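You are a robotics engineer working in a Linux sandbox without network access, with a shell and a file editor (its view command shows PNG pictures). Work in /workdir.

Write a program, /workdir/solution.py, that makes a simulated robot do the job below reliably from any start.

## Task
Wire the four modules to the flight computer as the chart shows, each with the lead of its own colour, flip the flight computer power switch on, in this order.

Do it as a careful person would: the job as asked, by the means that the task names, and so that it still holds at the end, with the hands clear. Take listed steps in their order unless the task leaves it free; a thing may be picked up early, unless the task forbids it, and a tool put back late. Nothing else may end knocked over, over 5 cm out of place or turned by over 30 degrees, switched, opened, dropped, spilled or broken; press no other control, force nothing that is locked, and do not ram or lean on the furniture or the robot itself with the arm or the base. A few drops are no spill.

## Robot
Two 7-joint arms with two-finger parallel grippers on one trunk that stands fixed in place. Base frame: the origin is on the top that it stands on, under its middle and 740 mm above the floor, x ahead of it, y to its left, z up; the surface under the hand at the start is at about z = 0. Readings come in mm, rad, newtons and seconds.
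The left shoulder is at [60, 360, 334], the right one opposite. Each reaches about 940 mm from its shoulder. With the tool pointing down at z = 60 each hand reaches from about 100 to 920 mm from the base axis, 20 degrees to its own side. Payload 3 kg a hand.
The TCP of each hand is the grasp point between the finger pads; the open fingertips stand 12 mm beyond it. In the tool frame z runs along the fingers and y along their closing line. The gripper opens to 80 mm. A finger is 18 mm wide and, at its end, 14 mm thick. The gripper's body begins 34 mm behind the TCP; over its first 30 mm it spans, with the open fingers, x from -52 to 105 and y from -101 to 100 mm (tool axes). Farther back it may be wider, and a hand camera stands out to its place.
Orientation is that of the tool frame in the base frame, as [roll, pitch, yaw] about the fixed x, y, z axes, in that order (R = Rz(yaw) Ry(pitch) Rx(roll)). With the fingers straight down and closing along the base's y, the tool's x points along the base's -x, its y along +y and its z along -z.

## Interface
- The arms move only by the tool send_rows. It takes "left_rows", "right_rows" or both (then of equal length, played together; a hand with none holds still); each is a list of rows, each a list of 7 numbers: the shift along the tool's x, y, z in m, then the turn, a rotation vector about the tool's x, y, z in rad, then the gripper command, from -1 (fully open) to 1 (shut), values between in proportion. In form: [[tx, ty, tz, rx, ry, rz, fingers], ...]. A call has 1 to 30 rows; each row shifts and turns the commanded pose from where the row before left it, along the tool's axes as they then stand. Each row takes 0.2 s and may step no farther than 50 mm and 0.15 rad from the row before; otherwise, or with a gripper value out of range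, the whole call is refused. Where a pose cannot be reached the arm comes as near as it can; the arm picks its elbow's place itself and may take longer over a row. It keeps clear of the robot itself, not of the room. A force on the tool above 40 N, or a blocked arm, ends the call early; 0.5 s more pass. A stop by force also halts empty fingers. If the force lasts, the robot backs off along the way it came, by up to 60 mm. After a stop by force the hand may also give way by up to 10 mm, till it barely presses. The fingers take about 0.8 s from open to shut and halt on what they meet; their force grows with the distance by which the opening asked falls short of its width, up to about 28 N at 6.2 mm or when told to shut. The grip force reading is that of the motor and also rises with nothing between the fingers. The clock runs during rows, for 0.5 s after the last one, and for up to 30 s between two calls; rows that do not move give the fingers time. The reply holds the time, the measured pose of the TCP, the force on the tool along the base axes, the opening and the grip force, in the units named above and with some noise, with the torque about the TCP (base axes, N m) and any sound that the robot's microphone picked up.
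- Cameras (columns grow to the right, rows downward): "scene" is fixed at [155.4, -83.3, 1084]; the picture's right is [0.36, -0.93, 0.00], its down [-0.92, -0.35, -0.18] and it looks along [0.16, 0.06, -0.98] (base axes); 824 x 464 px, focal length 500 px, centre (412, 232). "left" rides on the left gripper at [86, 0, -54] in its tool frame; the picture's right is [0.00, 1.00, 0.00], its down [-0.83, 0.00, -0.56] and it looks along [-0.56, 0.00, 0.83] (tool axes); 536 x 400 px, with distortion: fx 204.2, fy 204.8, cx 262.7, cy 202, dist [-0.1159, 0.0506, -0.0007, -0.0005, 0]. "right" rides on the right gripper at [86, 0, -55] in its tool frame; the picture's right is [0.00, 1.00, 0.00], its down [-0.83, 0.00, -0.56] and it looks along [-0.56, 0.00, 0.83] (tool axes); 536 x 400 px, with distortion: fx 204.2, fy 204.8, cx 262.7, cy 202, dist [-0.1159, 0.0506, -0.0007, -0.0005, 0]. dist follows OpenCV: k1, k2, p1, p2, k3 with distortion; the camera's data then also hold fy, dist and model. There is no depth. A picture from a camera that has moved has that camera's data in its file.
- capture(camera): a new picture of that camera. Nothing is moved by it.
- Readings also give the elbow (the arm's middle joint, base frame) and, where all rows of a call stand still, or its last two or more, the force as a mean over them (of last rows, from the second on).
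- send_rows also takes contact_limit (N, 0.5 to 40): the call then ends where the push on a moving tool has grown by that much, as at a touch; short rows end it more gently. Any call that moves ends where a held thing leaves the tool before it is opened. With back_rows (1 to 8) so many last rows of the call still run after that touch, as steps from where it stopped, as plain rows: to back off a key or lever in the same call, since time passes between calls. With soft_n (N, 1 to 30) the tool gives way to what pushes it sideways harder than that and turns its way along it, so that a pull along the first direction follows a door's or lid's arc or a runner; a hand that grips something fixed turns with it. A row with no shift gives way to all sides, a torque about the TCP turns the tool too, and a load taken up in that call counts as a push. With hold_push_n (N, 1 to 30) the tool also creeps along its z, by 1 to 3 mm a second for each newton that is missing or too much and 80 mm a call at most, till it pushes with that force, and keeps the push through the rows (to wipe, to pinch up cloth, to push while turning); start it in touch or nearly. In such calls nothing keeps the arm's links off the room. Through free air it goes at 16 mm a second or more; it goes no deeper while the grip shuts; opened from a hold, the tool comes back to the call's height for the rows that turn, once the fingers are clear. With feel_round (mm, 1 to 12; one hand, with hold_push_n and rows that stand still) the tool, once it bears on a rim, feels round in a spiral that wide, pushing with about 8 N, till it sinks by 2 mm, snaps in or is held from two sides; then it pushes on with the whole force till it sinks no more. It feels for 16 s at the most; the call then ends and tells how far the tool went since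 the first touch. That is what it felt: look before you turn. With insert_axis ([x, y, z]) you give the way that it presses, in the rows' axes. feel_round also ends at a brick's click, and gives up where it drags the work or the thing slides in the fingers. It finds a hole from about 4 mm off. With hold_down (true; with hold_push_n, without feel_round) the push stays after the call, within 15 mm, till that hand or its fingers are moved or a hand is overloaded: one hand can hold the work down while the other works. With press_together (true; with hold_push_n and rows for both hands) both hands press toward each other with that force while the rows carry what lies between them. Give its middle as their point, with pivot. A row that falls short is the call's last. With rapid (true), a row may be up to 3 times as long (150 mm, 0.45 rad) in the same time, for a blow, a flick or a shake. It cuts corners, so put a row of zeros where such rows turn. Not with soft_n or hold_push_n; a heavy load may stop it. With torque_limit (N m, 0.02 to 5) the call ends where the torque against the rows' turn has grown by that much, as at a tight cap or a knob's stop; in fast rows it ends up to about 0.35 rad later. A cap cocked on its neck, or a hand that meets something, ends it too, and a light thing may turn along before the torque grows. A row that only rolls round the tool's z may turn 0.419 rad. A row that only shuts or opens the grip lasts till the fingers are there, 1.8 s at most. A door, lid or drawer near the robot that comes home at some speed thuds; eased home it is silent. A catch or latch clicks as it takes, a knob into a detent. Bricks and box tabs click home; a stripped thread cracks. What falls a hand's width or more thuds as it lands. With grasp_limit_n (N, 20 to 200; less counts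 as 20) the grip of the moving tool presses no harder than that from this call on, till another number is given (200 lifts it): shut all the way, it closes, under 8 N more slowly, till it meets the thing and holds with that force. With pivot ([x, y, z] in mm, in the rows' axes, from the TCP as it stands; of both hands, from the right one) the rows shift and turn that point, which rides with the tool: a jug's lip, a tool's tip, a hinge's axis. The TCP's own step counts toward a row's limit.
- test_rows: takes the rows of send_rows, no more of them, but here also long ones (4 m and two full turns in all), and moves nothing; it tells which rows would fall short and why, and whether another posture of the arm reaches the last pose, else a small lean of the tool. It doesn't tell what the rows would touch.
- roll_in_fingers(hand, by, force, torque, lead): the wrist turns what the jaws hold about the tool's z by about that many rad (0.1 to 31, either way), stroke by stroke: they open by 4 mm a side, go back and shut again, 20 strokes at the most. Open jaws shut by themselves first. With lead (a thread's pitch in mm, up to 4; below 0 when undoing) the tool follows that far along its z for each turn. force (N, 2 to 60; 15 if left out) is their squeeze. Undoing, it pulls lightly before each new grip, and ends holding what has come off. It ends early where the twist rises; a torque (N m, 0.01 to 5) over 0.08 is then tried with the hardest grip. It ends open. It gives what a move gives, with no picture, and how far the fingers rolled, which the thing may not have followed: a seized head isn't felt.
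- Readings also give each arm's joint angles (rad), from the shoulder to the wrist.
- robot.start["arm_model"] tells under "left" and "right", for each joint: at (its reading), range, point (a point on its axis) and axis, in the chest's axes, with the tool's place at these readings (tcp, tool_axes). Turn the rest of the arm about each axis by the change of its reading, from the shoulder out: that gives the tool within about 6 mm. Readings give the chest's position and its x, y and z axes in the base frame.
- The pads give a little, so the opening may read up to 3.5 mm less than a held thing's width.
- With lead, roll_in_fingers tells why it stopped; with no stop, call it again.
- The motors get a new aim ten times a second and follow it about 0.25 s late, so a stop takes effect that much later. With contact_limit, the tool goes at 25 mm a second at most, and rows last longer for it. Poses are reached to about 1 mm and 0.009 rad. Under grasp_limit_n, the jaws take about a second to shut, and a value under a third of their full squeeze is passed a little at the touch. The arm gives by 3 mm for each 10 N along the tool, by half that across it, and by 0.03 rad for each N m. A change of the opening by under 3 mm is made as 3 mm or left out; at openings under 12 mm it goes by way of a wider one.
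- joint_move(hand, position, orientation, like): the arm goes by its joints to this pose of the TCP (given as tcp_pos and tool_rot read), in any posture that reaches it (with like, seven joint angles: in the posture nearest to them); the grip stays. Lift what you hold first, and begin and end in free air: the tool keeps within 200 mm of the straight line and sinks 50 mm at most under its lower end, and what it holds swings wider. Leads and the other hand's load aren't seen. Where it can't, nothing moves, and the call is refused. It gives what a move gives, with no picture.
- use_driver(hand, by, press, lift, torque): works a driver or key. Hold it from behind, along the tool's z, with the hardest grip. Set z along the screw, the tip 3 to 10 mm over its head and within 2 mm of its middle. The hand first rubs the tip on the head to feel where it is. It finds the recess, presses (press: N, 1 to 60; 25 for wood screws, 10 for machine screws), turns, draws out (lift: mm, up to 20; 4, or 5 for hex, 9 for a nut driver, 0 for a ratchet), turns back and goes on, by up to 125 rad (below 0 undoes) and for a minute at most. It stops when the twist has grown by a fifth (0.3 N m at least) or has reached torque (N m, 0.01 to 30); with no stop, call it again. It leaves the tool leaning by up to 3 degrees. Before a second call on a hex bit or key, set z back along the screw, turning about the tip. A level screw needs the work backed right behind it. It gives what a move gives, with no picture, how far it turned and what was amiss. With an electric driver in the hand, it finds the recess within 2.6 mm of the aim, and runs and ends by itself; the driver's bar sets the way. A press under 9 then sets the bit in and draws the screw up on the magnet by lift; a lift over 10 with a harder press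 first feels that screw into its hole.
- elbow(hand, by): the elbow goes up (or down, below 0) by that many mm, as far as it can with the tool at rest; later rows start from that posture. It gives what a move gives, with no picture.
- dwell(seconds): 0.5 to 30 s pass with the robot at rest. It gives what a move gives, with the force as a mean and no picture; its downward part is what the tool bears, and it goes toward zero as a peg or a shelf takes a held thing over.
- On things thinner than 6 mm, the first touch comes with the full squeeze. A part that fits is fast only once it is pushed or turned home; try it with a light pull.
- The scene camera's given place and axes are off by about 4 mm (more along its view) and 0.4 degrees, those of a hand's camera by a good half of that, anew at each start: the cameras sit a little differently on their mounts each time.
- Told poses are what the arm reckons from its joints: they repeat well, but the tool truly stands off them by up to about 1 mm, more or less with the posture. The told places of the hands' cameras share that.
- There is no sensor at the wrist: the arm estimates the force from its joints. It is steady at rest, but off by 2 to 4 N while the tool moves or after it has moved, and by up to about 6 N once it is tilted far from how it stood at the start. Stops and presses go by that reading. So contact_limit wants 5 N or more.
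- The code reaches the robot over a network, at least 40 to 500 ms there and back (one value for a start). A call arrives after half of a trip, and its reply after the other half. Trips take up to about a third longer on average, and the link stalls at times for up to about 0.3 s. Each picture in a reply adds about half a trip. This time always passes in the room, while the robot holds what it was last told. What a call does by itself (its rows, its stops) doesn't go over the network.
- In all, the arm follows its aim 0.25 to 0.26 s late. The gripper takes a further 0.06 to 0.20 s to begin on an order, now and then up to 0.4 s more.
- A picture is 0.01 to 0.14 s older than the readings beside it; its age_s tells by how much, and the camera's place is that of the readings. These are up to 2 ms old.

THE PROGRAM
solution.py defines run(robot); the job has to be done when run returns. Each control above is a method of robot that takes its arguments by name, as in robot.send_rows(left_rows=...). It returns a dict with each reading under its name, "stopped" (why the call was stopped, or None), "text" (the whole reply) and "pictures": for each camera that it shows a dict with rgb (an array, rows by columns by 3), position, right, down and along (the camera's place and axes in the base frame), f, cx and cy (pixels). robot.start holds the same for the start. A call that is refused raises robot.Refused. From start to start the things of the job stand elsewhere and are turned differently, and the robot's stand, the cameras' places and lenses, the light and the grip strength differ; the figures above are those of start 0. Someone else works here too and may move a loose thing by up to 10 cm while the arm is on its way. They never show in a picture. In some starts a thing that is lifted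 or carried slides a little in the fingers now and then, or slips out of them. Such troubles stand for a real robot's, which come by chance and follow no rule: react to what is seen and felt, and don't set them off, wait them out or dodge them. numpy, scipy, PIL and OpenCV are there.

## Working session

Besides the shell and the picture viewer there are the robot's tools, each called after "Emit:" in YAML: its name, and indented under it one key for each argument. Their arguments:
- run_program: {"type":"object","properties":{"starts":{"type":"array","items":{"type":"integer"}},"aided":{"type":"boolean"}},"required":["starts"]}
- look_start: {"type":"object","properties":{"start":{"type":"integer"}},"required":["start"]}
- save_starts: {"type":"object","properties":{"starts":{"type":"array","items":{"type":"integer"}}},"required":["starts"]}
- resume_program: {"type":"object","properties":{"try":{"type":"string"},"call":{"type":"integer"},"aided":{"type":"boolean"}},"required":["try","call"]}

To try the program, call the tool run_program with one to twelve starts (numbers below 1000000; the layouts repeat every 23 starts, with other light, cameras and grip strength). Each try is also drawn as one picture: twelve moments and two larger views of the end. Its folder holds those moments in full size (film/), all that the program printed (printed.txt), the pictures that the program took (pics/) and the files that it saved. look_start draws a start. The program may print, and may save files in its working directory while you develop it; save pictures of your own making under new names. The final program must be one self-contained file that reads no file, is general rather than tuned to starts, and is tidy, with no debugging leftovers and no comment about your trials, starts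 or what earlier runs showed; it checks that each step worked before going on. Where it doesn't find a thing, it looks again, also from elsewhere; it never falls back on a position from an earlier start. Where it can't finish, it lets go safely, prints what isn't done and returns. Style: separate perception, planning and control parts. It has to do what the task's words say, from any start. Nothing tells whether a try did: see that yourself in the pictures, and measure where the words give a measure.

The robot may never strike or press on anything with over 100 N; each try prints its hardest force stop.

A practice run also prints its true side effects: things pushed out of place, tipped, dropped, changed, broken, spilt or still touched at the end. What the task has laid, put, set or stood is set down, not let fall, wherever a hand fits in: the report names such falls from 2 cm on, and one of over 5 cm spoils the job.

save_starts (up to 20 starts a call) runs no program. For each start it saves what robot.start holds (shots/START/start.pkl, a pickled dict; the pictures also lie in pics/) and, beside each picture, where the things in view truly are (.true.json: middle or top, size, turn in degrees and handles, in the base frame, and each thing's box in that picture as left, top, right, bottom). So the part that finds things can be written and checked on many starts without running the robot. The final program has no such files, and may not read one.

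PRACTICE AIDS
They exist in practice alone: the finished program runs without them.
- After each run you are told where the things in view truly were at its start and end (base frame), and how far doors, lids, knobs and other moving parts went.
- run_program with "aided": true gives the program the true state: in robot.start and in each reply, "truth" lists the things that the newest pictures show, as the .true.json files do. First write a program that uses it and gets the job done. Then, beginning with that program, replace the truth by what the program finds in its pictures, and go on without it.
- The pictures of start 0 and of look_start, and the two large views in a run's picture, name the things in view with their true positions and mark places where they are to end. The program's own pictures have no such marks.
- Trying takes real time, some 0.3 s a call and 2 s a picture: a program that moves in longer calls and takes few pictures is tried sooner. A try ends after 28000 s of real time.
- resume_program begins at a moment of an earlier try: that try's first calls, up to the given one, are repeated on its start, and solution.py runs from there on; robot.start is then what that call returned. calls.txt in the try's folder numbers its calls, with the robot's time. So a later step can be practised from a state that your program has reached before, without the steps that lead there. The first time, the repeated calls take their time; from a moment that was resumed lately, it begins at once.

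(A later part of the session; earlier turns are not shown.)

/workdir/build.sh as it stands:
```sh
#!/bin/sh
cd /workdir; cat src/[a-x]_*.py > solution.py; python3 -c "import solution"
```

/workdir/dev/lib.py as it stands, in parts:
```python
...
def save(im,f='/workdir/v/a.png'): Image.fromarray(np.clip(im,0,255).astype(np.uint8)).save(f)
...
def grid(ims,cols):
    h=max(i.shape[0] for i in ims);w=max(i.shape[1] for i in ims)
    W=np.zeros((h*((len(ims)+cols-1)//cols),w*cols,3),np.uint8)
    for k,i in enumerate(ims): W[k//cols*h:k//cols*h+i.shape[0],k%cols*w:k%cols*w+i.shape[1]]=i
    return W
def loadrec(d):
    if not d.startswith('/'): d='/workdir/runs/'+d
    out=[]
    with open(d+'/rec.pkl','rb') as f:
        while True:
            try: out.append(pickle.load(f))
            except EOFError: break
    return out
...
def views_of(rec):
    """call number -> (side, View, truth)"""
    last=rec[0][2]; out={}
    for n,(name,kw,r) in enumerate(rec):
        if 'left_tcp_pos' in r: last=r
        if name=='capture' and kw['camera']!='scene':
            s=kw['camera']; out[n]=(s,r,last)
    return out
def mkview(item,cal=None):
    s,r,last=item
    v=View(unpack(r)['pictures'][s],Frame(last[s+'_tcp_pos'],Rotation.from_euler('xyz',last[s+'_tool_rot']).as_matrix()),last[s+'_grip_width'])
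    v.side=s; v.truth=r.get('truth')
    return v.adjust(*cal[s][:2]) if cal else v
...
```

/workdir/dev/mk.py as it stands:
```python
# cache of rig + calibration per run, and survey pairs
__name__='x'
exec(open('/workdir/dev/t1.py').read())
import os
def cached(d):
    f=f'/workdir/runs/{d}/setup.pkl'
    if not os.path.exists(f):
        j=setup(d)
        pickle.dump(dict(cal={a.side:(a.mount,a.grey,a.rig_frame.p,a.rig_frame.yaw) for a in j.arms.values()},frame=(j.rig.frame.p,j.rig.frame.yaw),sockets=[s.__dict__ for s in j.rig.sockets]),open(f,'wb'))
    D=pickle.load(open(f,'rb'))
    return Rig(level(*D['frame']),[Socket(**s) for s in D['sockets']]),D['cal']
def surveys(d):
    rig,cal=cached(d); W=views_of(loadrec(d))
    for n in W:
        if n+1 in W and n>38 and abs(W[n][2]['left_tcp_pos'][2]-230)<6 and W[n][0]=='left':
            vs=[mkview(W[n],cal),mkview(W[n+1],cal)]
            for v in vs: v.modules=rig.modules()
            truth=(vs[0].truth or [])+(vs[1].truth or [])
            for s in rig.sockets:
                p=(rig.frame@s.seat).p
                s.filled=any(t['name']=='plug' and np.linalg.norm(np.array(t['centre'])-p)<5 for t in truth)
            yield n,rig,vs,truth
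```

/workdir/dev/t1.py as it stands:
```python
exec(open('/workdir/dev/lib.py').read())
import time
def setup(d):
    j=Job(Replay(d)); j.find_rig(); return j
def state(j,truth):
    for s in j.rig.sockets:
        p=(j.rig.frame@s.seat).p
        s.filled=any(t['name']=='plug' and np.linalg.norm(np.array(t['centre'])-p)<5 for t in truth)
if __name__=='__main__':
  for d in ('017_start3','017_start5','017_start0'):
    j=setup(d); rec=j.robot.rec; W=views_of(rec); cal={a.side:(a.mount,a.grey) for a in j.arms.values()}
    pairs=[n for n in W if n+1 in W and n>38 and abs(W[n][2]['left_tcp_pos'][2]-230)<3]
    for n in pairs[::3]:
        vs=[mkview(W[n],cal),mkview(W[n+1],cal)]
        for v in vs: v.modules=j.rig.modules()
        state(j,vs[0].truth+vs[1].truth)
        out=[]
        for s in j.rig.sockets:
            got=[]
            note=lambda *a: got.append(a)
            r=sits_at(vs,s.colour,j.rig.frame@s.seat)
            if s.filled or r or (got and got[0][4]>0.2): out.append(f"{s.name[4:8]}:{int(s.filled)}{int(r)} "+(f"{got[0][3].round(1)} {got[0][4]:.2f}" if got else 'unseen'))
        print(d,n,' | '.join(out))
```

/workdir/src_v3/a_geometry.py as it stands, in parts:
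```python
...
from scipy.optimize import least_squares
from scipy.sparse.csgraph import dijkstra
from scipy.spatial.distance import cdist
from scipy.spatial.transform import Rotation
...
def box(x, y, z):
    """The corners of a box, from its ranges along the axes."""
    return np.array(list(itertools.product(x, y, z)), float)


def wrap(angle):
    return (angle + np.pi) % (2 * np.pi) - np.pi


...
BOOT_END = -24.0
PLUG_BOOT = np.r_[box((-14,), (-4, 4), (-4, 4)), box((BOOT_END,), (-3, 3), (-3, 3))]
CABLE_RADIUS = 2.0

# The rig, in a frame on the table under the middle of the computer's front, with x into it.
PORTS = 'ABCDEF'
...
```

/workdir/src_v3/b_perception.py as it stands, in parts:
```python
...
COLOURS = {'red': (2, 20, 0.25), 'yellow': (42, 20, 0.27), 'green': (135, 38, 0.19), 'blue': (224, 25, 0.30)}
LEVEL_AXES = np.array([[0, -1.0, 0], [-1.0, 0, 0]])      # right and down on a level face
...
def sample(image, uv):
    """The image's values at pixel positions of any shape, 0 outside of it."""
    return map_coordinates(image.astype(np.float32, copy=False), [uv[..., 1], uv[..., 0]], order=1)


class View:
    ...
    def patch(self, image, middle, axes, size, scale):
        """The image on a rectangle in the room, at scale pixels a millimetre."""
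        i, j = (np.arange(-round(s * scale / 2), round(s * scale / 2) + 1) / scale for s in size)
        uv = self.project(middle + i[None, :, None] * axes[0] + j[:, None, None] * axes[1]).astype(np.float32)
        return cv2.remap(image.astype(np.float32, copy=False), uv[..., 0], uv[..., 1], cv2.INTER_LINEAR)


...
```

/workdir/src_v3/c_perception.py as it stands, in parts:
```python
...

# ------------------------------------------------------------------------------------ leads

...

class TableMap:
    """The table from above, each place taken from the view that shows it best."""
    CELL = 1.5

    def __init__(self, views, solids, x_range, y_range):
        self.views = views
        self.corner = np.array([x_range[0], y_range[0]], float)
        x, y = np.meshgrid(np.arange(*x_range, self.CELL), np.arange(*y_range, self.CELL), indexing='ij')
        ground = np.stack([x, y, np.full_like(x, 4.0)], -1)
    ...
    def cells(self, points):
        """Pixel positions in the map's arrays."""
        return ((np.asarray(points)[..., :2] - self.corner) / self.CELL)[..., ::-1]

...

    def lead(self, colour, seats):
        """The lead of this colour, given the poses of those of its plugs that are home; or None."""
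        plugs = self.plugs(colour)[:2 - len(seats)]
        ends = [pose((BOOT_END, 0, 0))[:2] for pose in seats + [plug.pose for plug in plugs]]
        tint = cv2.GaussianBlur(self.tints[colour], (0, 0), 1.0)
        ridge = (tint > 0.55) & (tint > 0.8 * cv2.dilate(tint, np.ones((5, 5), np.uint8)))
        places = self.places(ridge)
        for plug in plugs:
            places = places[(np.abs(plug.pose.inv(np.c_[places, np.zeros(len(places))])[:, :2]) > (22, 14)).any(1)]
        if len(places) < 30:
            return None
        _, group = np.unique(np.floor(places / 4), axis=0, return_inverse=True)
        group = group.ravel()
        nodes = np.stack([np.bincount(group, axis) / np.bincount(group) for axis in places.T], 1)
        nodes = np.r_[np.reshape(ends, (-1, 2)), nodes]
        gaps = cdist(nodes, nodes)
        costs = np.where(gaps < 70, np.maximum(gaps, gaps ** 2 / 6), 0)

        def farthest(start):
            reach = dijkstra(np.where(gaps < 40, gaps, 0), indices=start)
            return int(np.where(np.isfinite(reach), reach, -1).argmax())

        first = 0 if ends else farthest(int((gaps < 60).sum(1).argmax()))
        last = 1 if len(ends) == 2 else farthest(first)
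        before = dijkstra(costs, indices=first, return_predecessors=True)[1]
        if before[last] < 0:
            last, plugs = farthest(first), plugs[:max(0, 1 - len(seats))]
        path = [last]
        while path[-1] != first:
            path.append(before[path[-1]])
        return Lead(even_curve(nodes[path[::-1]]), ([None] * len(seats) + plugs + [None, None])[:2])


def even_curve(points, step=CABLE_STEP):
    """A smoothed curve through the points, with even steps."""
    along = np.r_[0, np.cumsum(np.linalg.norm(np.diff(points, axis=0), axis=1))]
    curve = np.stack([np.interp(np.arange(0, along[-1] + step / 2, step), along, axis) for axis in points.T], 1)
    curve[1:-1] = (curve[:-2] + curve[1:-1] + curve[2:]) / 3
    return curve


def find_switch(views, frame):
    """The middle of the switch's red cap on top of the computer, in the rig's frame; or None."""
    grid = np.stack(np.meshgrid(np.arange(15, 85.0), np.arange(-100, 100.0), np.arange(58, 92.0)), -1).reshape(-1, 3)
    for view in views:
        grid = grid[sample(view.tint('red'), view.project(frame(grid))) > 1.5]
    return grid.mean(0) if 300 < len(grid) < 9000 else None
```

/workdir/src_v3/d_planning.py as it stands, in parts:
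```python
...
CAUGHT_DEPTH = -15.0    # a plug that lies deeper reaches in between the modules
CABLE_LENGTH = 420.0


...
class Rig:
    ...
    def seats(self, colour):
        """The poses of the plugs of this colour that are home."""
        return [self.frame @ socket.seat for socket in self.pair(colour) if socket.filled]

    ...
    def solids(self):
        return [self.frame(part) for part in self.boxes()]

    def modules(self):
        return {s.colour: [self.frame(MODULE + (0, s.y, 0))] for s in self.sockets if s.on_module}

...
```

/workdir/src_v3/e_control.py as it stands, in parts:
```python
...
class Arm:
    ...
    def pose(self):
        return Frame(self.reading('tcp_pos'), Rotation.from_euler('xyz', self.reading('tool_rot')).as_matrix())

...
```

Emit:
run_program:
  starts: [12,13,18,9]
  aided: true

```text
start 12: the program ran to its end; ended at 340 s after 187 calls; force stops 0; side effects: rig red plug e is still touched; picture: runs/020_start12/film.png
truly, at the start (base frame, mm): data lead middle [228.0, 57.0, 3.0]; plug middle [332.0, 148.0, 7.0], turned -76.0 degrees; plug middle [362.0, 28.0, 7.0], turned -76.0 degrees; data lead middle [280.0, -393.0, 3.0]; plug middle [351.0, -276.0, 7.0], turned -58.0 degrees; plug middle [417.0, -381.0, 7.0], turned -58.0 degrees; data lead middle [242.0, 344.0, 3.0]; plug middle [375.0, 381.0, 7.0], turned -101.0 degrees; plug middle [350.0, 259.0, 7.0], turned -101.0 degrees; data lead middle [341.0, -164.0, 3.0]; plug middle [471.0, -119.0, 7.0], turned -98.0 degrees; plug middle [455.0, -242.0, 7.0], turned -98.0 degrees; flight computer power switch middle [497.0, -70.0, 72.0], turned to -0.0 degrees (shut 0.0, open 50.0); brushless motor middle [764.0, 262.0, 178.0], turned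 70.0 degrees; brushless motor middle [756.0, 182.0, 178.0], turned 110.0 degrees; propeller middle [880.0, -210.0, 168.0], turned -2.0 degrees
truly, at the end (base frame, mm): data lead middle [233.0, 20.0, 20.0]; plug middle [333.0, 148.0, 7.0], turned -58.0 degrees; plug middle [357.0, -49.0, 43.0], turned -90.0 degrees; data lead middle [280.0, -393.0, 3.0]; plug middle [351.0, -276.0, 7.0], turned -58.0 degrees; plug middle [417.0, -381.0, 7.0], turned -58.0 degrees; data lead middle [242.0, 344.0, 3.0]; plug middle [375.0, 381.0, 7.0], turned -101.0 degrees; plug middle [350.0, 259.0, 7.0], turned -101.0 degrees; data lead middle [341.0, -164.0, 3.0]; plug middle [471.0, -119.0, 7.0], turned -98.0 degrees; plug middle [455.0, -242.0, 7.0], turned -98.0 degrees; flight computer power switch middle [497.0, -70.0, 72.0], turned to -0.0 degrees (shut 0.0, open 50.0); wiring chart middle [624.0, 0.0, 171.0], turned -90.0 degrees
truly, parts that move: flight computer power switch turns from 0 (shut) to 50 (open) degrees: -0 at the start, -0 to -0 on the way, -0 at the end

start 13: the program ran to its end; ended at 332 s after 190 calls; force stops 0; side effects: rig blue plug c is still touched; picture: runs/020_start13/film.png
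truly, at the start (base frame, mm): data lead middle [189.0, 62.0, 4.0]; plug middle [303.0, 140.0, 7.0], turned -82.0 degrees; plug middle [318.0, 17.0, 7.0], turned -83.0 degrees; data lead middle [267.0, -368.0, 3.0]; plug middle [378.0, -288.0, 7.0], turned -81.0 degrees; plug middle [398.0, -410.0, 7.0], turned -81.0 degrees; data lead middle [288.0, 129.0, 3.0]; plug middle [349.0, 252.0, 7.0], turned -53.0 degrees; plug middle [424.0, 153.0, 7.0], turned -53.0 degrees; data lead middle [195.0, -86.0, 3.0]; plug middle [318.0, -24.0, 7.0], turned -90.0 degrees; plug middle [318.0, -148.0, 7.0], turned -90.0 degrees; flight computer power switch middle [497.0, -70.0, 72.0], turned to -0.0 degrees (shut 0.0, open 50.0); brushless motor middle [764.0, 262.0, 178.0], turned 70.0 degrees; brushless motor middle [756.0, 182.0, 178.0], turned 110.0 degrees; wiring chart middle [624.0, 0.0, 171.0], turned -90.0 degrees
truly, at the end (base frame, mm): data lead middle [189.0, 62.0, 4.0]; plug middle [303.0, 140.0, 7.0], turned -82.0 degrees; plug middle [318.0, 17.0, 7.0], turned -83.0 degrees; data lead middle [267.0, -368.0, 3.0]; plug middle [378.0, -288.0, 7.0], turned -81.0 degrees; plug middle [398.0, -410.0, 7.0], turned -81.0 degrees; data lead middle [288.0, 129.0, 3.0]; plug middle [349.0, 252.0, 7.0], turned -53.0 degrees; plug middle [424.0, 153.0, 7.0], turned -53.0 degrees; data lead middle [240.0, -203.0, 18.0]; plug middle [321.0, -29.0, 7.0], turned -34.0 degrees; plug middle [353.0, -310.0, 46.0], turned -91.0 degrees; wiring chart middle [624.0, 0.0, 171.0], turned -90.0 degrees
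truly, parts that move: flight computer power switch turns from 0 (shut) to 50 (open) degrees: -0 at the start, -0 to -0 on the way, -0 at the end

start 18: the program ran to its end; ended at 285 s after 171 calls; force stops 0; side effects: rig blue plug c is still touched; picture: runs/020_start18/film.png
truly, at the start (base frame, mm): data lead middle [196.0, 67.0, 3.0]; plug middle [319.0, 129.0, 7.0], turned -90.0 degrees; plug middle [319.0, 5.0, 7.0], turned -90.0 degrees; data lead middle [267.0, -326.0, 3.0]; plug middle [383.0, -252.0, 7.0], turned -84.0 degrees; plug middle [395.0, -375.0, 7.0], turned -84.0 degrees; data lead middle [283.0, 317.0, 3.0]; plug middle [407.0, 376.0, 7.0], turned -91.0 degrees; plug middle [404.0, 252.0, 7.0], turned -91.0 degrees; data lead middle [270.0, -88.0, 3.0]; plug middle [400.0, -42.0, 7.0], turned -97.0 degrees; plug middle [384.0, -165.0, 7.0], turned -97.0 degrees; flight computer power switch middle [497.0, -70.0, 72.0], turned to -0.0 degrees (shut 0.0, open 50.0); brushless motor middle [764.0, 262.0, 178.0], turned 70.0 degrees; brushless motor middle [756.0, 182.0, 178.0], turned 110.0 degrees; wiring chart middle [624.0, 0.0, 171.0], turned -90.0 degrees
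truly, at the end (base frame, mm): data lead middle [196.0, 67.0, 3.0]; plug middle [319.0, 129.0, 7.0], turned -90.0 degrees; plug middle [319.0, 5.0, 7.0], turned -90.0 degrees; data lead middle [267.0, -326.0, 3.0]; plug middle [383.0, -252.0, 7.0], turned -84.0 degrees; plug middle [395.0, -375.0, 7.0], turned -84.0 degrees; data lead middle [283.0, 317.0, 3.0]; plug middle [407.0, 376.0, 7.0], turned -91.0 degrees; plug middle [404.0, 252.0, 7.0], turned -91.0 degrees; data lead middle [272.0, -191.0, 14.0]; plug middle [400.0, -47.0, 7.0], turned -54.0 degrees; plug middle [355.0, -309.0, 46.0], turned -90.0 degrees; flight computer power switch middle [497.0, -70.0, 72.0], turned to -0.0 degrees (shut 0.0, open 50.0); wiring chart middle [624.0, 0.0, 171.0], turned -90.0 degrees
truly, parts that move: flight computer power switch turns from 0 (shut) to 50 (open) degrees: -0 at the start, -0 to -0 on the way, -0 at the end

start 9: the program ran to its end; ended at 290 s after 172 calls; force stops 0; side effects: rig blue plug c is still touched; picture: runs/020_start9/film.png
truly, at the start (base frame, mm): data lead middle [196.0, 164.0, 3.0]; plug middle [316.0, 230.0, 7.0], turned -88.0 degrees; plug middle [321.0, 106.0, 7.0], turned -88.0 degrees; data lead middle [157.0, -178.0, 3.0]; plug middle [279.0, -115.0, 7.0], turned -89.0 degrees; plug middle [281.0, -239.0, 7.0], turned -89.0 degrees; data lead middle [299.0, 380.0, 3.0]; plug middle [422.0, 440.0, 7.0], turned -91.0 degrees; plug middle [421.0, 316.0, 7.0], turned -91.0 degrees; data lead middle [243.0, -52.0, 3.0]; plug middle [340.0, 36.0, 7.0], turned -70.0 degrees; plug middle [383.0, -81.0, 7.0], turned -70.0 degrees; flight computer power switch middle [497.0, 30.0, 72.0],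 turned to -0.0 degrees (shut 0.0, open 50.0); wiring chart middle [624.0, 100.0, 171.0], turned -90.0 degrees; brushless motor middle [764.0, 362.0, 178.0], turned 70.0 degrees; brushless motor middle [756.0, 282.0, 178.0], turned 110.0 degrees
truly, at the end (base frame, mm): data lead middle [196.0, 164.0, 3.0]; plug middle [316.0, 230.0, 7.0], turned -88.0 degrees; plug middle [321.0, 106.0, 7.0], turned -88.0 degrees; data lead middle [157.0, -178.0, 3.0]; plug middle [279.0, -115.0, 7.0], turned -89.0 degrees; plug middle [281.0, -239.0, 7.0], turned -89.0 degrees; data lead middle [299.0, 380.0, 3.0]; plug middle [422.0, 440.0, 7.0], turned -91.0 degrees; plug middle [421.0, 316.0, 7.0], turned -91.0 degrees; data lead middle [240.0, -107.0, 17.0]; plug middle [342.0, 34.0, 7.0], turned -46.0 degrees; plug middle [355.0, -210.0, 47.0], turned -90.0 degrees; wiring chart middle [624.0, 100.0, 171.0], turned -90.0 degrees
truly, parts that move: flight computer power switch turns from 0 (shut) to 50 (open) degrees: -0 at the start, -0 to -0 on the way, -0 at the end
```

```bash
cd /workdir && for s in 12 13 18 9; do echo "== $s"; grep -vE "calib|chart|sits|  \. |module (red|green|blue|yellow)" runs/020_start$s/log.txt | python3 -c "
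import sys,re
o=''
for l in sys.stdin:
    w=re.sub(r'\s+',' ',l.strip()).replace('[ ','[').replace('. ',' ').replace('.]',']').split()
    if w[1]=='TRIAL': o+='\n'+w[0]+' d=%s,%s t=%s'%(w[2],w[3],re.findall(r'\] (\d+) \[',' '.join(w))[-1])
    elif w[1] in('push','rock','feel'):
        t=' '.join(w[1:]); o+=' | '+(t.split(' True')[0]+' OK' if 'True' in t else re.sub(r' \[[^\]]*\]$','',t.replace(' False','')))
    elif w[1] in('MOVE','skip','LOST','CRASH'): o+='\n'+' '.join(w)
print(o)"; done
```

```text
== 12

#50 MOVE red right port E 8.0 0.14
#64 d=0,0 t=90 | push [-9 0.3 0.5] [432 -47 23] 91 | feel OK
#73 d=4,0 t=94 | push OK
#82 d=-4,0 t=86 | push [-9.1 -0.2 -0 ] [432 -48 22] 86 | feel [-3.7 -0.3 4.3] [437 -48 26] 85 | rock -2.5 OK
#93 d=6,1 t=96 | push [-4.2 -1 -1.5] [436 -48 22] 95 | rock -2.5 [-4 -1 -1.5] [437 -48 22] 95 | rock 2.5 OK
#100 skip -6
#104 d=8,0 t=98 | push [-4.8 -0.1 -2 ] [436 -48 22] 96 | rock -2.5 [-4.7 0.1 -1.9] [436 -48 22] 96 | rock 2.5 [-4.3 -0 -1.7] [436 -48 22] 96 | rock -4.5 [-3.5 -0.2 -2 ] [437 -48 22] 97 | rock 4.5 OK
#117 d=-8,0 t=82 | push [-8.1 0.8 -0.9] [432 -47 21] 82 | rock -2.5 [-8.1 0.9 -1.3] [432 -47 20] 82 | rock 2.5 [-8 0.7 -1.1] [432 -47 20] 82 | rock -4.5 [-8 0.6 -1.4] [432 -47 20] 82 | rock 4.5 [-7.6 -1.2 1.2] [432 -49 22] 81
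#130 d=5,-1 t=94 | push [-2.2 0.5 -0.5] [438 -48 22] 95 | rock -2.5 OK
#137 d=-5,1 t=85 | push [-8.6 -0.1 -0.7] [431 -46 21] 85 | feel [-2.5 -1.4 4.8] [437 -48 26] 84 | rock -2.5 OK
#148 d=11,0 t=101 | push [-8.6 0.2 -0.3] [432 -47 24] 100 | feel [-5 -0.5 -2.2] [435 -48 21] 97 | rock -2.5 [-4.9 -0.3 -3 ] [436 -48 21] 99 | rock 2.5 [-4.6 -0.3 -2.9] [436 -48 21] 99 | rock -4.5 [-4.5 -0.2 -3.2] [436 -48 21] 99 | rock 4.5 OK
#162 d=-11,0 t=79 | push [-9.9 -0.1 -0.4] [432 -47 23] 79 | feel [-6.1 -0.5 5.5] [435 -48 29] 77 | rock -2.5 [-5.6 -0.2 2.1] [436 -48 26] 83 | rock 2.5 [-5.4 -0.4 1.9] [436 -48 26] 83 | rock -4.5 OK
#175 d=0,2.2 t=89 | push [-9.4 0.2 -0.8] [431 -45 20] 89 | feel OK
#182 d=0,-2.2 t=90 | push [-9.5 0 -0.2] [431 -50 21] 90 | feel OK
== 13

#49 MOVE blue right the blue module 8.0 0
#63 d=0,0 t=90 | push OK
#69 d=4,0 t=94 | push OK
#78 d=-4,0 t=86 | push [-7.1 -0 -0.6] [432 -311 23] 86 | rock -2.5 [-7.3 -0.4 -2.7] [432 -311 21] 86 | rock 2.5 [-6.4 -0.2 -0.5] [432 -311 23] 82 | rock -4.5 [-6.7 -0.2 -1.2] [432 -311 22] 83 | rock 4.5 [-5.4 0.1 1.4] [432 -311 24] 77
#91 d=6,1 t=96 | push OK
#100 d=-6,-1 t=84 | push [-5.7 0.4 0.1] [432 -311 23] 84 | rock -2.5 [-5.6 0.5 -0.4] [432 -312 23] 84 | rock 2.5 [-5.5 0.3 -0.5] [432 -312 23] 84 | rock -4.5 [-5.7 -0.6 -2.8] [432 -313 21] 85 | rock 4.5 [-3.7 -0.7 1.6] [432 -313 24] 77
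#113 d=8,0 t=98 | push [-9.3 0.7 -0 ] [432 -311 26] 97 | feel OK
#123 d=-8,0 t=82 | push [-8.5 0.4 0.1] [432 -311 24] 81 | feel [-4.2 2 4.2] [435 -309 28] 80 | rock -2.5 OK
#132 d=5,-1 t=95 | push [-9.1 0.4 -0.4] [432 -312 25] 94 | feel OK
#142 d=-5,1 t=85 | push OK
#151 d=11,0 t=101 | push [-8.6 0.4 -0.3] [432 -311 26] 100 | feel [-2.9 1.1 -2.9] [437 -310 22] 95 | rock -2.5 [-1.8 1.1 -3.5] [438 -310 22] 96 | rock 2.5 OK
#163 d=-11,0 t=79 | push [-8.8 0.7 -0 ] [432 -310 25] 78 | feel [-6.2 1.2 4.3] [434 -310 30] 76 | rock -2.5 [-3.9 0.8 0.5] [436 -310 26] 84 | rock 2.5 [-3.7 0.8 0.6] [436 -310 26] 84 | rock -4.5 OK
#176 d=0,2.2 t=90 | push OK
#182 d=0,-2.2 t=90 | push [-8.1 0 -0 ] [432 -314 23] 89 | rock -2.5 [-8.2 0.2 -0.7] [432 -313 22] 90 | rock 2.5 [-8.1 0.2 -0.5] [432 -313 22] 89 | rock -4.5 [-8.3 0.2 -1.2] [432 -313 22] 90 | rock 4.5 [-8 0.7 -0.5] [432 -313 22] 89
== 18

#55 MOVE blue right the blue module 8.0 0
#71 d=0,0 t=90 | push OK
#79 d=4,0 t=94 | push OK
#88 d=-4,0 t=86 | push [-8 -0 0.4] [432 -309 25] 88 | rock -2.5 [-2.8 -0.4 -2.7] [436 -310 22] 94 | rock 2.5 OK
#98 d=6,1 t=100 | push [-8.4 -0.4 -0.2] [432 -308 22] 100 | feel OK
#104 skip -6
#109 d=8,0 t=98 | push [-10.2 -0.4 -1.4] [431 -310 23] 92 | feel OK
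#115 skip -8
#120 d=5,-1 t=94 | push OK
#127 d=-5,1 t=85 | push [-9.8 -0.5 -0.4] [432 -309 23] 85 | feel [-4.3 -1.4 3.4] [437 -310 26] 84 | rock -2.5 OK
#138 d=11,0 t=101 | push [-9.4 0.1 -0.3] [432 -310 25] 101 | feel [-4.2 0 -2.9] [436 -310 22] 96 | rock -2.5 [-4.2 -0.3 -3.2] [436 -310 21] 97 | rock 2.5 OK
#147 d=-11,0 t=79 | push [-10.2 -0.4 -0.2] [432 -310 24] 79 | feel [-6.2 -0.9 5.1] [435 -310 29] 76 | rock -2.5 OK
#156 d=0,2.2 t=90 | push [-10.2 -0.6 -1 ] [432 -308 22] 89 | feel OK
#166 d=0,-2.2 t=90 | push [-9.9 0.9 0.6] [432 -311 23] 91 | feel OK
== 9

#49 MOVE blue right the blue module 8.0 0
#66 d=0,0 t=90 | push OK
#72 d=4,0 t=94 | push OK
#81 d=-4,0 t=88 | push [-7.4 0.1 0.6] [432 -210 23] 92 | rock -2.5 [-3.5 -0.4 -1.2] [436 -210 22] 96 | rock 2.5 [-3.1 -0.5 -1.1] [436 -210 22] 96 | rock -4.5 [-2.9 -0.2 -1.1] [436 -210 22] 96 | rock 4.5 [-2.6 -0.2 -0.8] [437 -210 22] 95
#91 d=6,1 t=96 | push [-7.7 -0.2 -0.8] [432 -209 22] 95 | rock -2.5 [-5.1 -1 -1.1] [434 -210 22] 95 | rock 2.5 [-3.1 -0.8 -0.8] [436 -210 22] 95 | rock -4.5 [-3.1 -0.9 -1.3] [436 -210 22] 97 | rock 4.5 [-2.8 -0.9 -0.7] [436 -210 22] 95
#100 skip -6
#102 d=8,0 t=98 | push [-10.1 -0.5 -1.4] [432 -210 24] 97 | feel [-4.3 0.5 -2.9] [437 -210 22] 95 | rock -2.5 [-3.6 -0.2 -3.3] [438 -210 22] 96 | rock 2.5 OK
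#114 d=-8,0 t=82 | push [-8.8 -0.2 -0.5] [432 -210 22] 81 | feel [-4.5 -0 5.5] [436 -210 28] 79 | rock -2.5 OK
#122 d=5,-1 t=95 | push OK
#127 skip -5
#132 d=11,0 t=101 | push [-9 -0.4 -0.7] [432 -210 25] 101 | feel [-6.3 -0.5 -6.7] [435 -210 19] 102 | rock -2.5 [-6 -0.4 -6.3] [435 -210 20] 101 | rock 2.5 OK
#144 d=-11,0 t=79 | push [-9 -0.6 -0.6] [432 -209 24] 79 | feel [-4.9 -1.4 5.7] [435 -210 30] 75 | rock -2.5 [-4.1 -0.8 1.3] [436 -210 27] 83 | rock 2.5 [-3.9 -0.7 1.2] [437 -210 27] 83 | rock -4.5 OK
#157 d=0,2.2 t=90 | push [-9.4 0.3 -0.2] [432 -207 22] 90 | feel OK
#167 d=0,-2.2 t=90 | push [-9 0.1 1.4] [432 -211 24] 91 | feel OK
```

```bash
cd /workdir && ./build.sh && cat > dev/c0.py <<'E'
# cache first surveys (all views before the first move) of runs
exec(open('/workdir/dev/mk.py').read())
def first_views(d):
    rig,cal=cached(d); W=views_of(loadrec(d))
    P=[n for n in W if n+1 in W and n>34 and abs(W[n][2]['left_tcp_pos'][2]-230)<6 and W[n][0]=='left' and W[n+1][0]=='right']
    return rig,cal,W,P
def views_at(W,cal,rig,n):
    ms=[]
    while n in W and n+1 in W and len(ms)<8 and W[n][2]['left_tcp_pos'][2]>160: ms+=[n,n+1]; n+=3
    vs=[mkview(W[m],cal) for m in ms]
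    for v in vs: v.modules=rig.modules()
    truth=sum([v.truth or [] for v in vs],[])
    for s in rig.sockets:
        p=(rig.frame@s.seat).p
        s.filled=any(t['name']=='plug' and np.linalg.norm(np.array(t['centre'])-p)<5 for t in truth)
    return vs
E
cat > dev/c1.py <<'E'
exec(open('/workdir/dev/c0.py').read())
ims=[]
for it in sys.argv[1:]:
    d,ns=it.split(':'); rig,cal,W,P=first_views(d)
    for k in map(int,ns.split(',')):
        vs=views_at(W,cal,rig,P[k]); T=TableMap(vs,rig.solids(),(30,565),(-650,650))
        L={c:T.lead(c,rig.seats(c)) for c in COLOURS}
        for a,b in itertools.combinations(COLOURS,2):
            if not(L[a] and L[b]): continue
            A,B=even_curve(L[a].cable,1.5),even_curve(L[b].cable,1.5); g=cdist(A,B).min(1)<4
            from scipy.ndimage import label
            lb,m=label(g)
            for j in range(1,m+1):
                idx=np.flatnonzero(lb==j); p=A[idx].mean(0)
                def dip(c,C):
                    t=sample(cv2.dilate(T.tints[c],np.ones((3,3),np.uint8)),T.cells(C)); near=cdist(C,A[idx]).min(1)<6
                    t0=sample(T.tints[c],T.cells(C))
                    return t[near].min()/np.median(t), t0[near].min()/np.median(t0)
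                src=T.source[tuple(T.cells(p)[::-1].round().astype(int))]; v=vs[src]
                im=v.patch(v.image*190,np.r_[p,4],LEVEL_AXES,(40,40),4)
                im=lab(im,f'{d[9:]} {a[0]}{dip(a,A)[0]:.2f} {b[0]}{dip(b,B)[0]:.2f}'); cv2.putText(im,f'{dip(a,A)[1]:.2f} {dip(b,B)[1]:.2f}',(3,155),0,0.45,(255,0,255)); ims.append(im)
save(grid(ims[:50],10))
E
python3 dev/c1.py 019_start14:0,1 019_start7:0,1,2 019_start10:0,1 019_start13:0,1 019_start5:0,5 019_start3:0,4 019_start8:0,3 019_start11:0,3 019_start9:0,2
```

```text
(no output)
```

View /workdir/v/a.png

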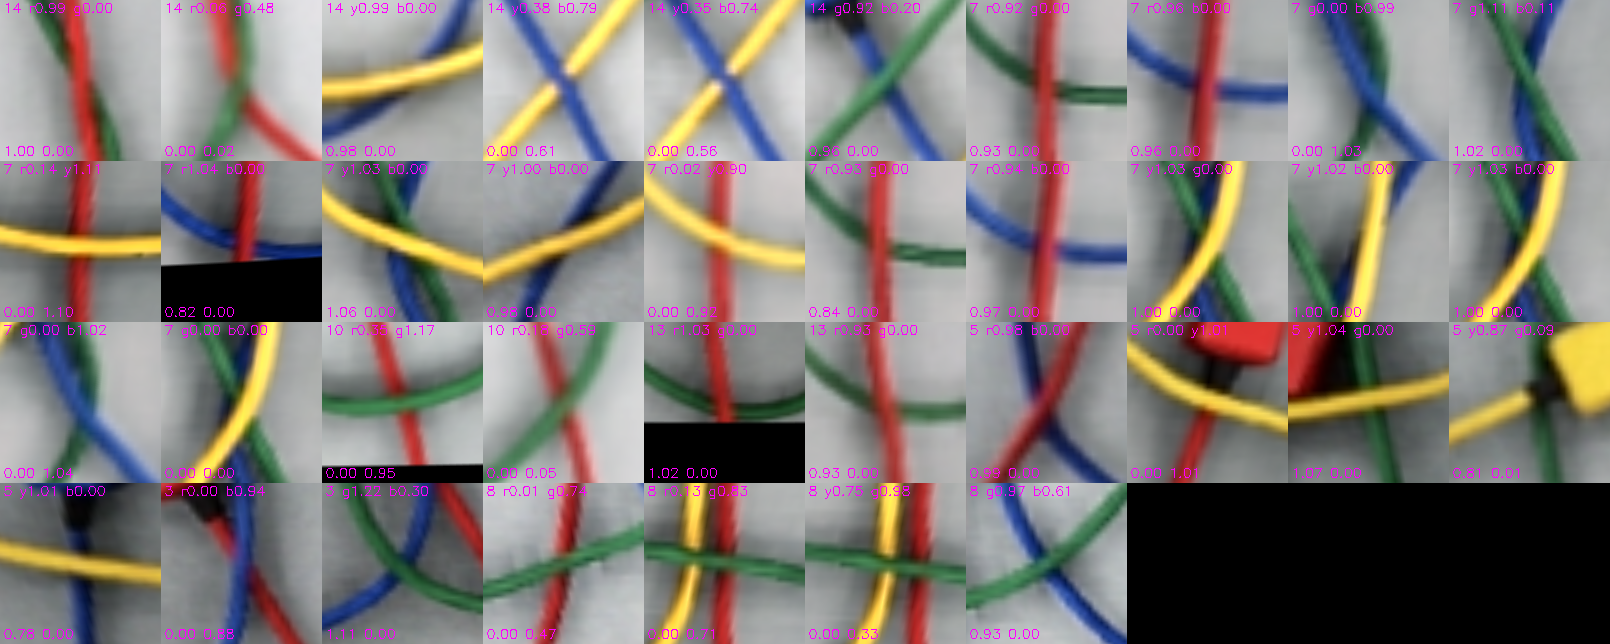

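```bash
cd /workdir && cat > /tmp/new_leads.py <<'E'
# ------------------------------------------------------------------------------------ leads

CABLE_STEP = 5.0


def direction(heading):
    return np.stack([np.cos(heading), np.sin(heading)], -1)


def follow(worth, starts, goal=None, width=250):
    """The smooth curve, a cable long at most, that gathers the most worth from one of the starts (x, y, heading)."""
    turns = np.linspace(-0.4, 0.4, 9)
    paths, headings, totals = starts[:, None, :2], starts[:, 2], np.zeros(len(starts))
    best, most = paths[0], 0.0
    for _ in range(round(CABLE_LENGTH / CABLE_STEP) + 3):
        parent = np.repeat(np.arange(len(paths)), len(turns))
        heading = (headings[:, None] + turns).ravel()
        points = paths[parent, -1] + CABLE_STEP * direction(heading)
        gains = worth(points)
        fresh = np.linalg.norm(paths[:, :-4] - paths[:, -1:], axis=-1).min(1, initial=np.inf) > 3.5
        total = totals[parent] + np.where(fresh[parent], gains, np.minimum(gains, -0.1)) - 3 * (heading - headings[parent]) ** 2
        order = np.argsort(-total)
        cell = np.round(points / 2) @ (1e6, 1e3) + np.round(wrap(heading) / 0.2)
        kept = order[np.sort(np.unique(cell[order], return_index=True)[1])[:width]]
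        paths, headings, totals = np.concatenate([paths[parent[kept]], points[kept, None]], 1), heading[kept], total[kept]
        merit = totals if goal is None else totals + np.maximum(8 - np.linalg.norm(paths[:, -1] - goal, axis=1) / 4, 0)
        if merit.max() > most:
            best, most = paths[merit.argmax()], merit.max()
    return best


@dataclass
class Lead:
    """What shows of a lead, from one end to the other."""
    cable: np.ndarray
    plugs: list             # the loose plug at either end, or None
    shown: np.ndarray       # how much of its colour shows at each point of the cable; 1 is the usual
    whole: bool

    def reversed(self):
        return Lead(self.cable[::-1], self.plugs[::-1], self.shown[::-1], self.whole)

    @property
    def head(self):
        """Where the plug at its start is, or must be if it is hidden."""
        if self.plugs[0]:
            return self.plugs[0].pose.p[:2]
        outward = self.cable[0] - self.cable[3]
        return self.cable[0] + 30 * outward / np.linalg.norm(outward)

    @property
    def line(self):
        """The cable, with four more points through the plug at either end."""
        first, last = (np.linspace(2 * lead.head - lead.cable[0], lead.cable[0], 5)[:-1] for lead in (self, self.reversed()))
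        return np.r_[first, self.cable, last[::-1]]

    def lies_under(self, other):
        """At which points of its cable this lead passes under the other: there its own colour is the more broken."""
        gaps = cdist(self.cable, other.line)
        theirs = np.pad(other.shown, 4, constant_values=1)[gaps.argmin(1)]
        return (gaps.min(1) < 6) & (self.shown < np.minimum(0.7, theirs - 0.15))


E
python3 - <<'E'
import re
s=open('/workdir/src/c_perception.py').read()
a=s.index('# ------------------------------------------------------------------------------------ leads'); b=s.index('class TableMap:')
s=s[:a]+open('/tmp/new_leads.py').read()+s[b:]
a=s.index('    def lead(self, colour, seats):'); b=s.index('def find_switch(')
s=s[:a]+'''    def lead(self, colour, seats):
        """The lead of this colour, beginning at those of its plugs that are home, given by their poses; or None."""
        plugs = self.plugs(colour)[:2 - len(seats)]
        ends = seats + [plug.pose for plug in plugs]
        tint = cv2.GaussianBlur(self.tints[colour], (0, 0), 0.8) * (1 - cv2.dilate(self.thick[colour], np.ones((3, 3))))
        hidden = (self.source < 0) | np.any([mask for c, mask in self.masks.items() if c != colour], axis=0)
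        image = np.maximum(np.tanh(tint) - 0.4, np.where(hidden, -0.1, -0.4))
        worth = lambda points: sample(image + 0.4, self.cells(points)) - 0.4
        if ends:
            reach = 16 if seats else 4
            places = ends[0](box((BOOT_END,), np.linspace(-reach, reach, 17), (0,)))
            starts = [(*place[:2], ends[0].yaw + np.pi + turn) for place in places for turn in (-0.4, 0, 0.4)]
        else:
            starts = self.loose_end(worth, cv2.GaussianBlur(tint, (0, 0), 8) * (tint > 1))
        cable = follow(worth, np.array(starts), ends[1]((BOOT_END, 0, 0))[:2] if len(ends) == 2 else None)
        if len(cable) < 16:
            return None
        if len(ends) == 2 and np.linalg.norm(cable[-1] - ends[1].p[:2]) > 50:
            plugs = plugs[:max(1 - len(seats), 0)]
        cable[1:-1] = (cable[:-2] + cable[1:-1] + cable[2:]) / 3
        fine = np.linspace(cable - np.gradient(cable, axis=0) / 2, cable + np.gradient(cable, axis=0) / 2, 5)
        shown = sample(cv2.dilate(self.tints[colour], np.ones((3, 3))), self.cells(fine)).min(0)
        whole = CABLE_STEP * (sample(self.source >= 0, self.cells(cable)) > 0.5).sum() > 0.93 * CABLE_LENGTH
        return Lead(cable, ([None] * len(seats) + plugs + [None, None])[:2], shown / max(np.median(shown), 0.5), whole)

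    def loose_end(self, worth, strength):
        """Where and which way to begin on a cable with no plug in sight: at the end that its plainest part leads to."""
        place = self.places(strength == strength.max())[0]
        path = follow(worth, np.array([(*place, heading) for heading in np.arange(0, 2 * np.pi, 0.2)]))
        return [(*path[-1], np.arctan2(*(path[max(len(path) - 3, 0)] - path[-1])[::-1]))]


'''+s[b:]
open('/workdir/src/c_perception.py','w').write(s)
s=open('/workdir/src/a_geometry.py').read()
s=s.replace("CABLE_RADIUS = 2.0\n","CABLE_RADIUS = 2.0\nCABLE_LENGTH = 425.0                # from boot to boot\n").replace("from scipy.sparse.csgraph import dijkstra\n","from scipy.spatial import ConvexHull\n")
open('/workdir/src/a_geometry.py','w').write(s)
s=open('/workdir/src/d_planning.py').read()
s=s.replace("CABLE_LENGTH = 420.0\n","")
open('/workdir/src/d_planning.py','w').write(s)
E
cat > dev/c2.py <<'E'
exec(open('/workdir/dev/c0.py').read())
COL={'red':(230,0,0),'yellow':(220,170,0),'green':(0,150,0),'blue':(0,60,230)}
def draw(T,L,rig):
    im=np.where(T.source[...,None]>=0,225,120)*np.ones(3)
    for c,m in T.masks.items(): im[m]=0.5*np.array(COL[c])+110
    im=np.ascontiguousarray(im.astype(np.uint8))
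    for c,l in L.items():
        if l is None: continue
        cv2.polylines(im,[T.cells(l.line).round().astype(np.int32)],False,tuple(0.6*np.array(COL[c])),1)
        for p in l.plugs:
            if p: cv2.polylines(im,[T.cells(p.pose(np.array([[-14,-10,0],[-14,10,0],[14,10,0],[26,0,0],[14,-10,0]]))).round().astype(np.int32)],True,(255,0,255) if p.on_side else (0,0,0),1)
        for o,m in L.items():
            if o!=c and m:
                for q in l.cable[l.lies_under(m)]: cv2.circle(im,tuple(T.cells(q).round().astype(int).tolist()),5,COL[o],1)
    return im
def crop(im,T,rig,half=470):
    j=int((rig.frame.p[1]+650)/1.5); return im[20:330,max(j-int(half/1.5),0):j+int(half/1.5)][::-1,::-1]
if len(sys.argv)>1 and 'c2' in sys.argv[0]:
    ims=[]
    for it in sys.argv[1:]:
        d,ns=it.split(':'); rig,cal,W,P=first_views(d)
        for k in map(int,ns.split(',')):
            n=P[k] if k<30 else max(p for p in P if p<=k)
            vs=views_at(W,cal,rig,n); T=TableMap(vs,rig.solids(),(30,565),(-650,650)); t=time.time()
            L={c:T.lead(c,rig.seats(c)) for c in COLOURS}
            ims.append(lab(crop(draw(T,L,rig),T,rig),f'{d[4:]} #{n} %.1fs '%(time.time()-t)+' '.join(f"{c[0]}{len(l.cable)*5}{'' if l.whole else '!'}" if l else c[0]+'-' for c,l in L.items())))
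    save(grid(ims,3))
E
python3 dev/c2.py 019_start14:0,179 019_start7:0,2,12 019_start11:0,268 019_start9:281 019_start13:281 019_start8:0 019_start6:0 019_start4:387
```

```text
(no output)
```

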